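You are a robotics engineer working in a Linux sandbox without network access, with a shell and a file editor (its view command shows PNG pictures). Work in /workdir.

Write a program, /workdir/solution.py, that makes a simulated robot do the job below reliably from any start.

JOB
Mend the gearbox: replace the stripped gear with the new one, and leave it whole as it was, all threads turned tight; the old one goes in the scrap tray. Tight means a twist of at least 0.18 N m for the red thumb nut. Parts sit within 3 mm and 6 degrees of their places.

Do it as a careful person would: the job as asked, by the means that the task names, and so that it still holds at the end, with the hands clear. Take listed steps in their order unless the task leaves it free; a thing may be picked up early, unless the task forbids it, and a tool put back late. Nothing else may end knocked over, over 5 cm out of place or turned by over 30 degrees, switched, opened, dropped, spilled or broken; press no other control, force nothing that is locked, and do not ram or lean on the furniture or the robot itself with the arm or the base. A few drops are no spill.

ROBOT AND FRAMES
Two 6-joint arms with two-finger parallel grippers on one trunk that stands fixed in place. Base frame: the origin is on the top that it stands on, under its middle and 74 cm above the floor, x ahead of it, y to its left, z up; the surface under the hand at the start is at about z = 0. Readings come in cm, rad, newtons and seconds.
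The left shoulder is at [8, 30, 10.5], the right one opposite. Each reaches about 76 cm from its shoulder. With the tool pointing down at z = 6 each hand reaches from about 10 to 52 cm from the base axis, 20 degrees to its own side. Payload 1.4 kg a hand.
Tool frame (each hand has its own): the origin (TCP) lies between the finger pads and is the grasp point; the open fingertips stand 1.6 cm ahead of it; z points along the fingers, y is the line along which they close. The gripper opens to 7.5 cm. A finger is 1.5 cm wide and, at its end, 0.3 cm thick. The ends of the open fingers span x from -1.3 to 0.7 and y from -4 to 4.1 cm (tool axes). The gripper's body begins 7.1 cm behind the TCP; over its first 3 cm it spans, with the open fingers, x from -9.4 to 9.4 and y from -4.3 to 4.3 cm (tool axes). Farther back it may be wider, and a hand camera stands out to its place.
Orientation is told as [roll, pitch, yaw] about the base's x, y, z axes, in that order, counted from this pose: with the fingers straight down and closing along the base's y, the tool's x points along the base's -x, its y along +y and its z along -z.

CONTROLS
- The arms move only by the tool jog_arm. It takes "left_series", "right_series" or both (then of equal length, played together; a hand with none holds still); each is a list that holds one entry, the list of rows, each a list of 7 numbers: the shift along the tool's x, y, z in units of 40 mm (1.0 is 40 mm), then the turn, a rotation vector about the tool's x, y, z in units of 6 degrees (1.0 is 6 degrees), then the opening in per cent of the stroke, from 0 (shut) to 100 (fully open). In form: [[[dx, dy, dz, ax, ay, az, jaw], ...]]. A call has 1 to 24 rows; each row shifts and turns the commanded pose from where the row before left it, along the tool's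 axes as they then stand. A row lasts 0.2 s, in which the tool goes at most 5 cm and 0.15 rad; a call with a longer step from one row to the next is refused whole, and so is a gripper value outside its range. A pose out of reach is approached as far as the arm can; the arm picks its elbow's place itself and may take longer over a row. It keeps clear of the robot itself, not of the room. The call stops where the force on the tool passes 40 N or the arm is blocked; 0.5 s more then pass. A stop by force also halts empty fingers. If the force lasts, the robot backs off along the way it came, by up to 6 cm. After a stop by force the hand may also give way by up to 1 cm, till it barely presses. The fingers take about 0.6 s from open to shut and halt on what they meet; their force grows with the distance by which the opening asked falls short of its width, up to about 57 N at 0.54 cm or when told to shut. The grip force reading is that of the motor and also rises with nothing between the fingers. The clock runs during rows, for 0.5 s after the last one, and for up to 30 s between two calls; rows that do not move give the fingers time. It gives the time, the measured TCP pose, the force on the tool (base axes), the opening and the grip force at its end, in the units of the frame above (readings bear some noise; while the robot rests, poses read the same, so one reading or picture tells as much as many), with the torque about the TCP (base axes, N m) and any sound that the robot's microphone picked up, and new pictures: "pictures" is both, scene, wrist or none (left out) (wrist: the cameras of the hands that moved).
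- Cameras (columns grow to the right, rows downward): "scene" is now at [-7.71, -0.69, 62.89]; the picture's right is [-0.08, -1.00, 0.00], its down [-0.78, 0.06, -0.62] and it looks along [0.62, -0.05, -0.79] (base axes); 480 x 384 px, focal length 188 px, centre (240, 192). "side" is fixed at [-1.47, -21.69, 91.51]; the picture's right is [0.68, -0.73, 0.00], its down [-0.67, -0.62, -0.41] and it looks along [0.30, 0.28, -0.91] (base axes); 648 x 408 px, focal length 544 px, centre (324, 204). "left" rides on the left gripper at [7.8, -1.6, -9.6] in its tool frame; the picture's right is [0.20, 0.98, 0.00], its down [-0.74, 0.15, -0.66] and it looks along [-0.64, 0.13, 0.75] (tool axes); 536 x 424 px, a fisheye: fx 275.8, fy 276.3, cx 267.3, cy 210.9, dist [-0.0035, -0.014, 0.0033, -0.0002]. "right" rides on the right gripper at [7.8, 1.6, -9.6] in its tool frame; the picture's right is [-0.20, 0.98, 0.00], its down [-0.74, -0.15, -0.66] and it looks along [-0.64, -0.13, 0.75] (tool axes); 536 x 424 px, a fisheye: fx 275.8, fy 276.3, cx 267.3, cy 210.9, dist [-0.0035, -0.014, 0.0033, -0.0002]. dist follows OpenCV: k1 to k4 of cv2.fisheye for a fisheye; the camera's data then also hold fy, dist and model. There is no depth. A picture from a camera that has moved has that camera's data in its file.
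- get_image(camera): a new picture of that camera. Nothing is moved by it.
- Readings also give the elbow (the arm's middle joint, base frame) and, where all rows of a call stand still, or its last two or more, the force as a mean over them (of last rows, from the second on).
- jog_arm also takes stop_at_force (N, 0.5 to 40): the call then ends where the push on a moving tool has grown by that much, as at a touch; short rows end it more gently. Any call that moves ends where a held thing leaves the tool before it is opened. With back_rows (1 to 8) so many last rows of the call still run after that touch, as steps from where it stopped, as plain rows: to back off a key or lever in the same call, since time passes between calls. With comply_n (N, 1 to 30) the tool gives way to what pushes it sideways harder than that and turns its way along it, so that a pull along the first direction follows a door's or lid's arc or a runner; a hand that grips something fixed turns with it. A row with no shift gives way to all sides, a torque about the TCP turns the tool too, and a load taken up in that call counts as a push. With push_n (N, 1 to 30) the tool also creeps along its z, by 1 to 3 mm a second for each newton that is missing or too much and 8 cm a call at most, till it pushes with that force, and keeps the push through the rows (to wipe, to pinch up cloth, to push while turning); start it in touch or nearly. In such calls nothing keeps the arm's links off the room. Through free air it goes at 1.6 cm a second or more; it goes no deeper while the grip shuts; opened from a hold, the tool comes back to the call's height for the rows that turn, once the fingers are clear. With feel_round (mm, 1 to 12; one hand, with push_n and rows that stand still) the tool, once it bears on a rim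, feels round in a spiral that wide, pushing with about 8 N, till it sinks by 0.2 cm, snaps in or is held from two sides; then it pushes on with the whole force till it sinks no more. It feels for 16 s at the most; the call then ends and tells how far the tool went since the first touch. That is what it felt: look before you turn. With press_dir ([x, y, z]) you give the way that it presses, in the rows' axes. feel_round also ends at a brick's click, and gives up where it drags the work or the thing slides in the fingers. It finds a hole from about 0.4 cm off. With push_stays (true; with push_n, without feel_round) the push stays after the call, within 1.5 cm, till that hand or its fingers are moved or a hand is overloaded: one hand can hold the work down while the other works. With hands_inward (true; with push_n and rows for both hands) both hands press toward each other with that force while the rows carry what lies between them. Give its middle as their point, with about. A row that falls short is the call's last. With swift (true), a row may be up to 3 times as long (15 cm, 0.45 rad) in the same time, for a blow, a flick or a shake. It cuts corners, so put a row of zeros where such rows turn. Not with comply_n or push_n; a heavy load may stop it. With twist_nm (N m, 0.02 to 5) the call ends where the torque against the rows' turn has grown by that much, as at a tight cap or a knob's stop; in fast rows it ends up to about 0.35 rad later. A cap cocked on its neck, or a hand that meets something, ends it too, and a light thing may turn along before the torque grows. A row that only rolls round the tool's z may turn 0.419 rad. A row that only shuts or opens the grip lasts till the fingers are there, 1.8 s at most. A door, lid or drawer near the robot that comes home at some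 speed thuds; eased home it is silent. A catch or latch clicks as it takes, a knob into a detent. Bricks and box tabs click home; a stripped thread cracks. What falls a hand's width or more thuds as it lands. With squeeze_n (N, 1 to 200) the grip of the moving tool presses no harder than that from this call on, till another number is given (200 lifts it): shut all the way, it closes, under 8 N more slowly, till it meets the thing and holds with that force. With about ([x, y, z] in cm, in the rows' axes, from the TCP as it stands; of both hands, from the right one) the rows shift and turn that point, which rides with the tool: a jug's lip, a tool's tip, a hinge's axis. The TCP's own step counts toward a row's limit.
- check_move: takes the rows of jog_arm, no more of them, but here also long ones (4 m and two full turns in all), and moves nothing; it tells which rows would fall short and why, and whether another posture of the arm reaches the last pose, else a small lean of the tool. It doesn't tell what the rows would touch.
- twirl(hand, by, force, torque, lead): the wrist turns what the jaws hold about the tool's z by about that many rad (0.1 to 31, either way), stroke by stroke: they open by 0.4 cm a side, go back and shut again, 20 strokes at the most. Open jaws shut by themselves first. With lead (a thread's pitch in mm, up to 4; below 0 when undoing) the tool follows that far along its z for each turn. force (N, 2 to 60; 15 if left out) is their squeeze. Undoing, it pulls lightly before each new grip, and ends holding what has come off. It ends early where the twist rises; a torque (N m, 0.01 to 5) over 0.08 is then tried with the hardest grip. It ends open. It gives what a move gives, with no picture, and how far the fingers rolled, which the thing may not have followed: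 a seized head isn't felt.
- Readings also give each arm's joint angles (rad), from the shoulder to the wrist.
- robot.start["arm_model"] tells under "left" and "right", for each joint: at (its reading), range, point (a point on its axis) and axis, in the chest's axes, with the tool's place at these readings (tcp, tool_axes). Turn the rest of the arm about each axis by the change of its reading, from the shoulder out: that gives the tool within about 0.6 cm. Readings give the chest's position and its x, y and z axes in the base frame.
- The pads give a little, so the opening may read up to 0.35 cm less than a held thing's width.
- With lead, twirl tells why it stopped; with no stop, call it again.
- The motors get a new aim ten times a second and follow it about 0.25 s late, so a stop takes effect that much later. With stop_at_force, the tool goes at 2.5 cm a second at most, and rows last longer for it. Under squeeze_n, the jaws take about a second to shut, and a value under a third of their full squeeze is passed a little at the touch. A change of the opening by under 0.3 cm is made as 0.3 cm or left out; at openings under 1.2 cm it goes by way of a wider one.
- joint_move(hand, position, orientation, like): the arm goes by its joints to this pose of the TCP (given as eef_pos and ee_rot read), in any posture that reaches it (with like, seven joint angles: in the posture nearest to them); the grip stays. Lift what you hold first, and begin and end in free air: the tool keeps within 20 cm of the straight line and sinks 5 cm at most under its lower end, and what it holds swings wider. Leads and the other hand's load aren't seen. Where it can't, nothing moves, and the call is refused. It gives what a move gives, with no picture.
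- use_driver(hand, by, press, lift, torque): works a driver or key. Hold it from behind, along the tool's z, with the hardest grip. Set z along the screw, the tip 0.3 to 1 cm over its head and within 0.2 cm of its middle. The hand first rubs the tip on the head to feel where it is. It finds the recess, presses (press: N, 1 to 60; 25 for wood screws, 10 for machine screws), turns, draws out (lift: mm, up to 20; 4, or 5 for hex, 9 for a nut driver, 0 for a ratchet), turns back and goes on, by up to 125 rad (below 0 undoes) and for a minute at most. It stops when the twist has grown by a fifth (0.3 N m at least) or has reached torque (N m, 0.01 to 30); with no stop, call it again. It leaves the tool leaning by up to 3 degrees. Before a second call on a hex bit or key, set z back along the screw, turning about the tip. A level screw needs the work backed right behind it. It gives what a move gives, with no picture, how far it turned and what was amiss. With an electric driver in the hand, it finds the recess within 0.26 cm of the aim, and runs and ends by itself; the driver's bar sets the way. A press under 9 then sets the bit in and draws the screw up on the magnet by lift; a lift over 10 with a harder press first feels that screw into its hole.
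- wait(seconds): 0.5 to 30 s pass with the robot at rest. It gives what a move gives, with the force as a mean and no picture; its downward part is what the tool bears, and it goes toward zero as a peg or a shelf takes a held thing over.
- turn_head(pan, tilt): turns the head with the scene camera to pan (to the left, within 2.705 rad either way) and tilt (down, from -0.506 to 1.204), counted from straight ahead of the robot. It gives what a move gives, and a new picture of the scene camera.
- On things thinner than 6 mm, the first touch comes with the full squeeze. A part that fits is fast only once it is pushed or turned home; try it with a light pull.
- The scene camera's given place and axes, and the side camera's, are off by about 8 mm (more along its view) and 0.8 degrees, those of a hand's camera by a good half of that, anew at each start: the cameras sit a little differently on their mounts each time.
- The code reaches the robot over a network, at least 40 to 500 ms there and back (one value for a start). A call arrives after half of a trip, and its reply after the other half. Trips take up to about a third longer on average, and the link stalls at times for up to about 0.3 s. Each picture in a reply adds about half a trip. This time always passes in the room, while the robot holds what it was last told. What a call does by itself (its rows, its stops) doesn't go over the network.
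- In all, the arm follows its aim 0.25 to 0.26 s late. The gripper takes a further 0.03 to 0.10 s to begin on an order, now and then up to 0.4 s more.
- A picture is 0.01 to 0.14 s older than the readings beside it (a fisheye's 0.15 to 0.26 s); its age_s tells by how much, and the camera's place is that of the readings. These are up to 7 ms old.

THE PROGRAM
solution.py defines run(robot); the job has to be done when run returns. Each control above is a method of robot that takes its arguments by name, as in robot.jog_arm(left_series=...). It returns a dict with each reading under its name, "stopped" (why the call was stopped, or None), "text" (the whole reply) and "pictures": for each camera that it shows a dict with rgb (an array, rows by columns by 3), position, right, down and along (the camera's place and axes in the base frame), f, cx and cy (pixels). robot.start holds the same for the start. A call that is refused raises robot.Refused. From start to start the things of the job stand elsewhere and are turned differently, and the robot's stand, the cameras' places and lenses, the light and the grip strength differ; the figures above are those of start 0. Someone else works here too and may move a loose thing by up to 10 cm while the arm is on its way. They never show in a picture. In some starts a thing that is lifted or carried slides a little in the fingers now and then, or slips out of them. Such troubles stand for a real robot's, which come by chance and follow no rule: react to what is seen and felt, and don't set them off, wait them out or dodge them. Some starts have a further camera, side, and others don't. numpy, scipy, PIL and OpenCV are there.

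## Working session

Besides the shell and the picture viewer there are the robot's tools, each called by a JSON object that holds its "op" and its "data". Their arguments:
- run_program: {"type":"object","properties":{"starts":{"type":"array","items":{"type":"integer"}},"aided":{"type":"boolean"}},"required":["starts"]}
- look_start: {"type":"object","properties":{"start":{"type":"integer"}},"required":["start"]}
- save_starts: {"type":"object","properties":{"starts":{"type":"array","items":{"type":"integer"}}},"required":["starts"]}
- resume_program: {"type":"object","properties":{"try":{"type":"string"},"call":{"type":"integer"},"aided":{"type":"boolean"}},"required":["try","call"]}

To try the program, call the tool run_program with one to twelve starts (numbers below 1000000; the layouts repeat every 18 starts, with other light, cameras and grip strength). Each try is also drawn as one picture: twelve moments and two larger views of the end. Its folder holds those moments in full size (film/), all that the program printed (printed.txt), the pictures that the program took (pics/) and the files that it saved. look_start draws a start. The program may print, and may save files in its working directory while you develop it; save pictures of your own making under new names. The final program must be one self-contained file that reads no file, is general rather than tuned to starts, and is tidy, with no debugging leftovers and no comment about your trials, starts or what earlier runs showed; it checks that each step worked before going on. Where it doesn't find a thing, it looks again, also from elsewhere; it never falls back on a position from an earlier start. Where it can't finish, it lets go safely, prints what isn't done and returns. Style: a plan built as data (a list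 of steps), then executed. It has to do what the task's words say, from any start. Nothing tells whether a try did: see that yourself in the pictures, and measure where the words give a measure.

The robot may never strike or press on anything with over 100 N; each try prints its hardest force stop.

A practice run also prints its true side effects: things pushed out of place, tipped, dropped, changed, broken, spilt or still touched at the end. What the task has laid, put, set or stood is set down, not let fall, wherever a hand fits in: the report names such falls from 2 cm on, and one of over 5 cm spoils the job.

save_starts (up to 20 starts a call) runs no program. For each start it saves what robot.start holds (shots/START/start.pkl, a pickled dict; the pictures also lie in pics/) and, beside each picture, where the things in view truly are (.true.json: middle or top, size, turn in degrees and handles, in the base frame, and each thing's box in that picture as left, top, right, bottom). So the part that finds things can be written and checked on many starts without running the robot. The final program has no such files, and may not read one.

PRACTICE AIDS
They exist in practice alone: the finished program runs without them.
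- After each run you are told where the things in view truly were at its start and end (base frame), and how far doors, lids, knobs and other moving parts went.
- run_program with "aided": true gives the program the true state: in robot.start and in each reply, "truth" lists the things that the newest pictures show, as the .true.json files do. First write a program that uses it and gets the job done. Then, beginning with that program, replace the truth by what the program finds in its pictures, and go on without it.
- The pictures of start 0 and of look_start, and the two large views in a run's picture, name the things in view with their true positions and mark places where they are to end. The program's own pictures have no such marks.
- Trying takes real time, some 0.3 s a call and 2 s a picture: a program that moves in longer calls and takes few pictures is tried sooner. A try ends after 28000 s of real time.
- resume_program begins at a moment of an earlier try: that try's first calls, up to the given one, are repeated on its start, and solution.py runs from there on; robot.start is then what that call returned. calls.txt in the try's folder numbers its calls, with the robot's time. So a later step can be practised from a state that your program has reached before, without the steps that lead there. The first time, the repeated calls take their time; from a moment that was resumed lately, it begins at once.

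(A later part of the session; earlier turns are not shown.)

View /workdir/dev/chk039_74.png

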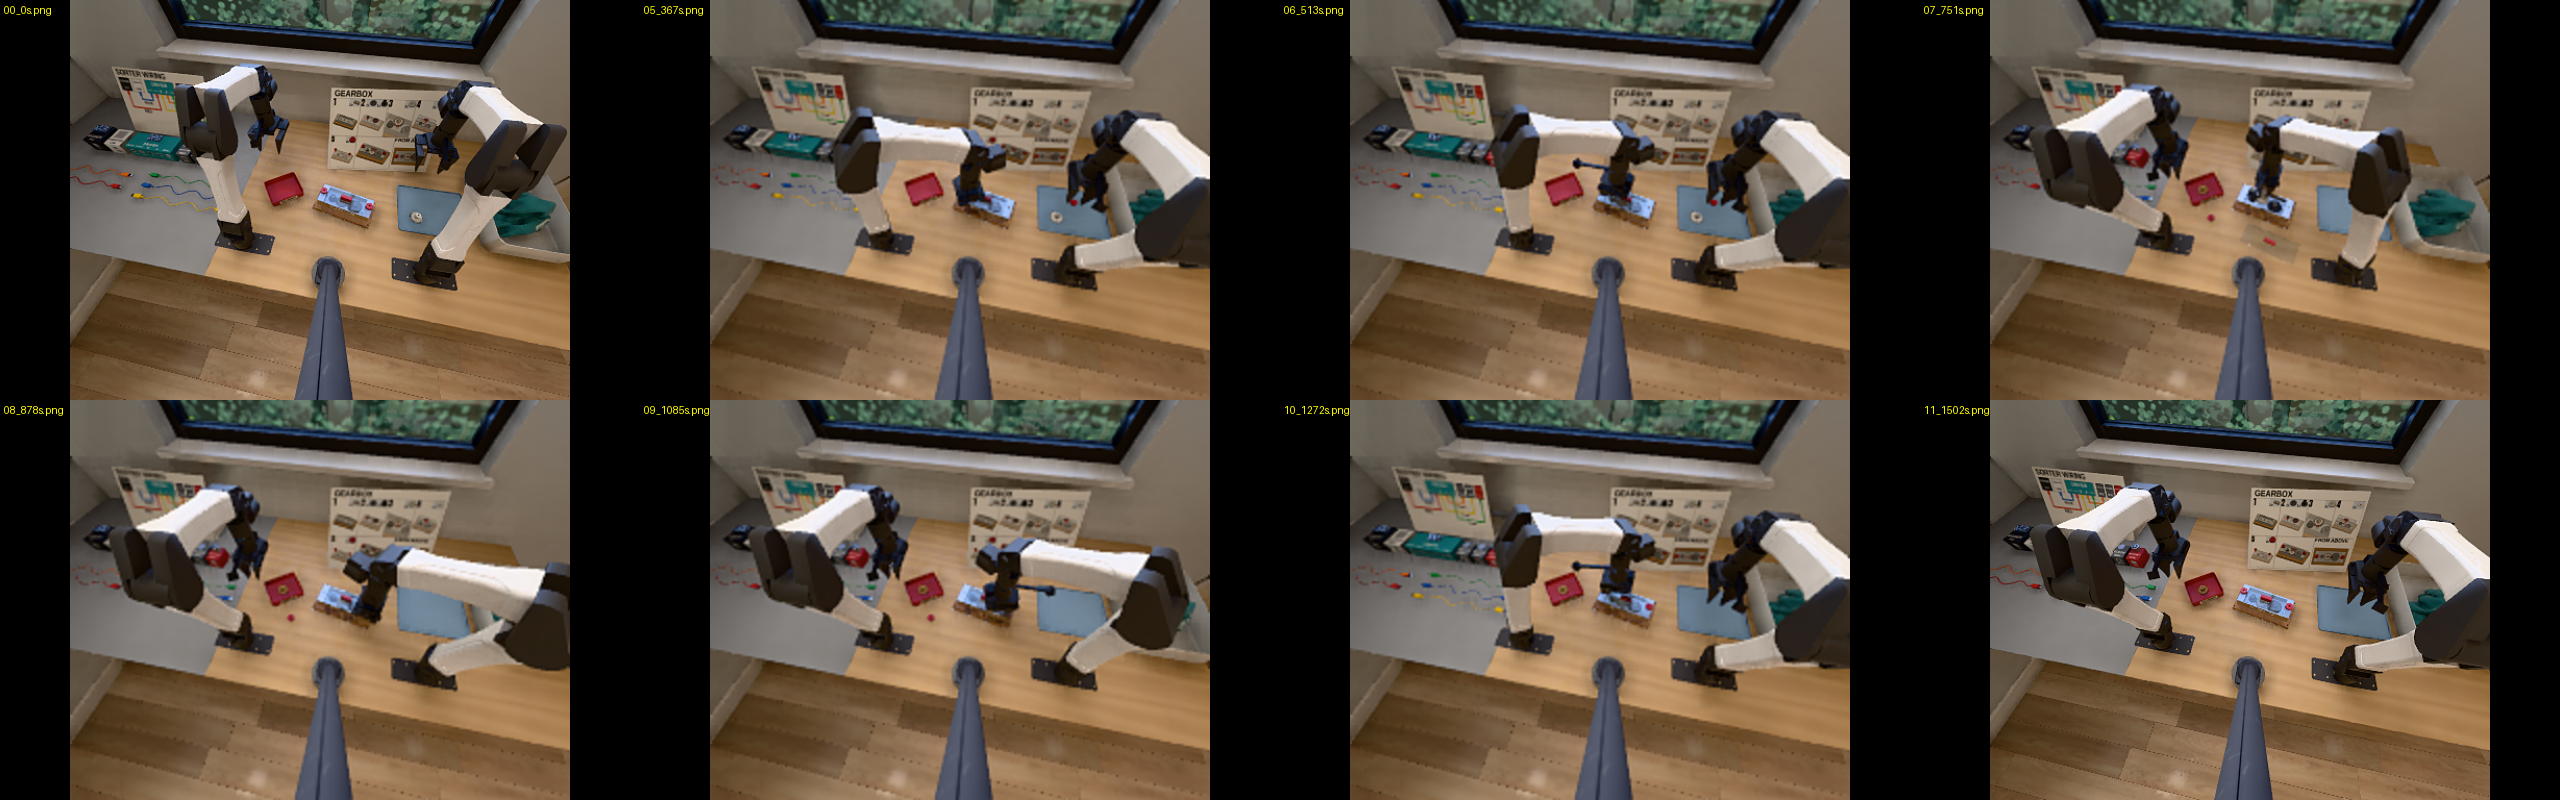

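View /workdir/dev/chk039_76.png

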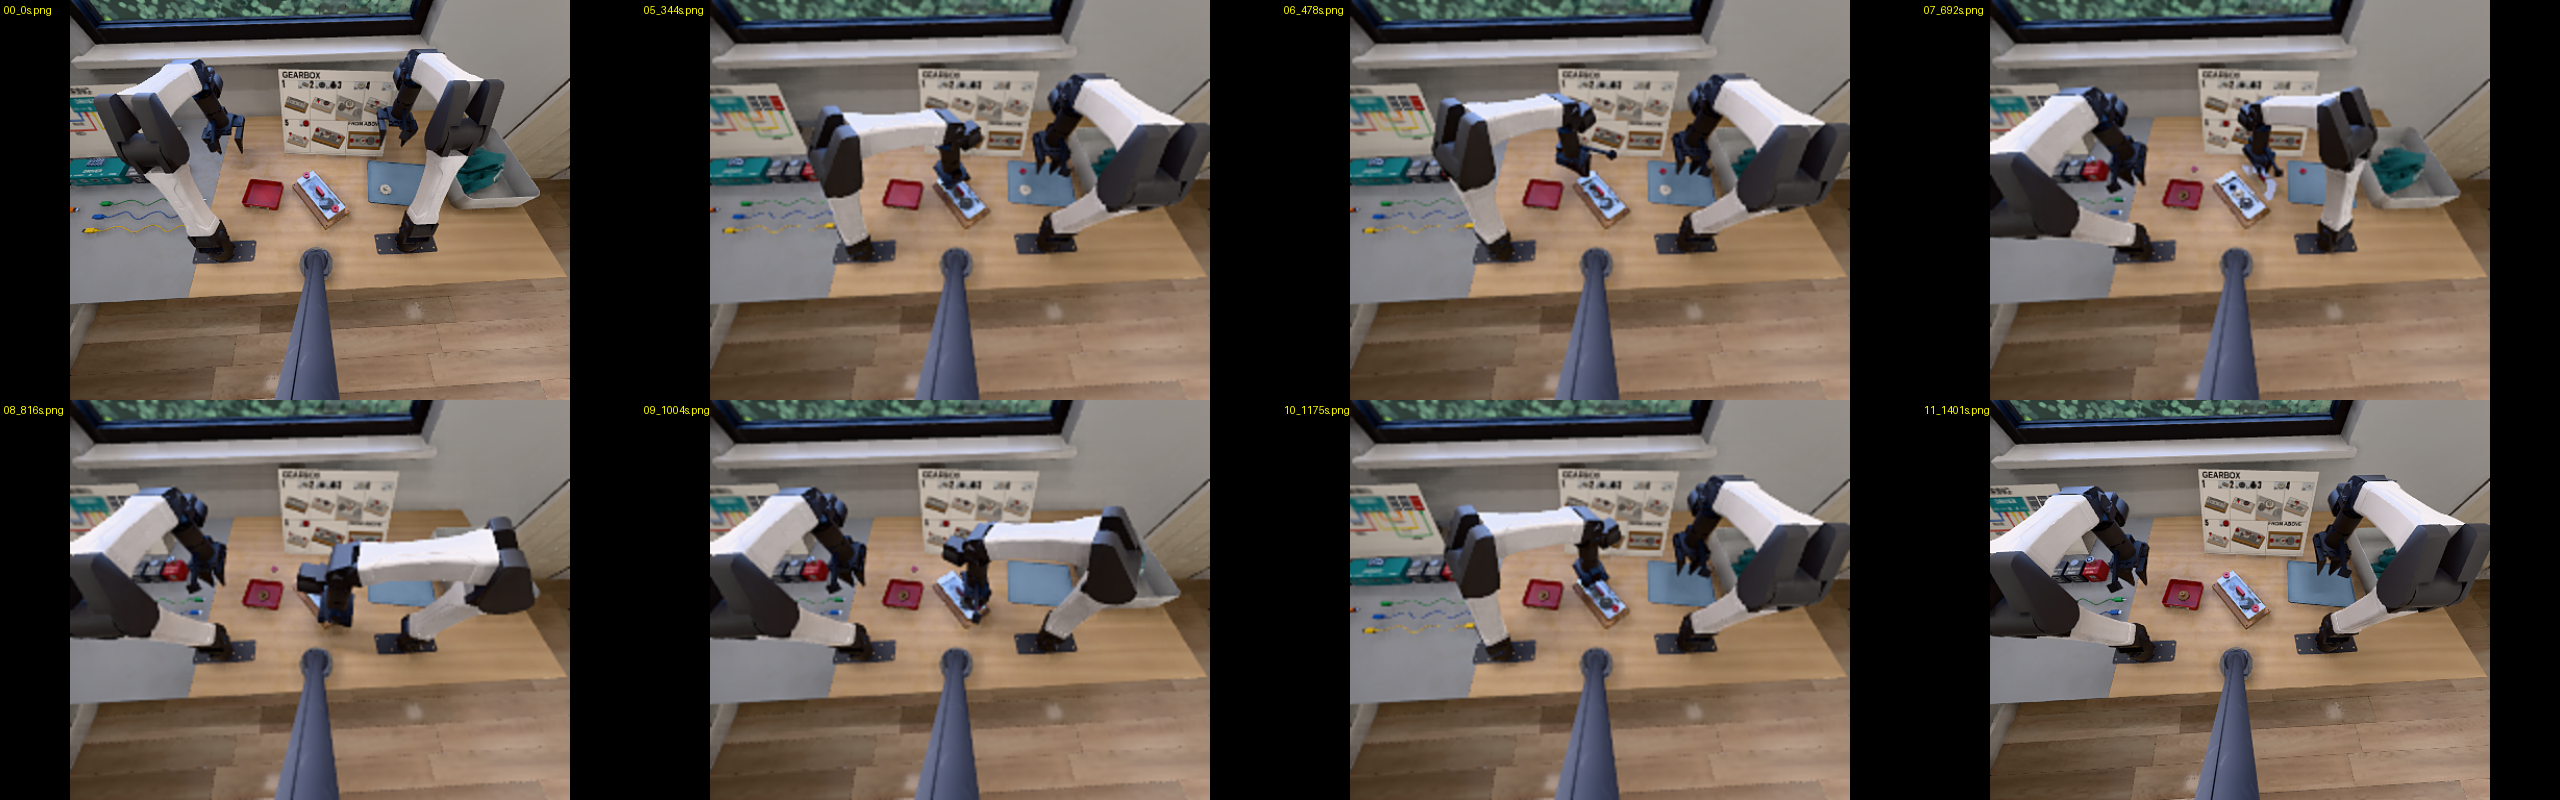

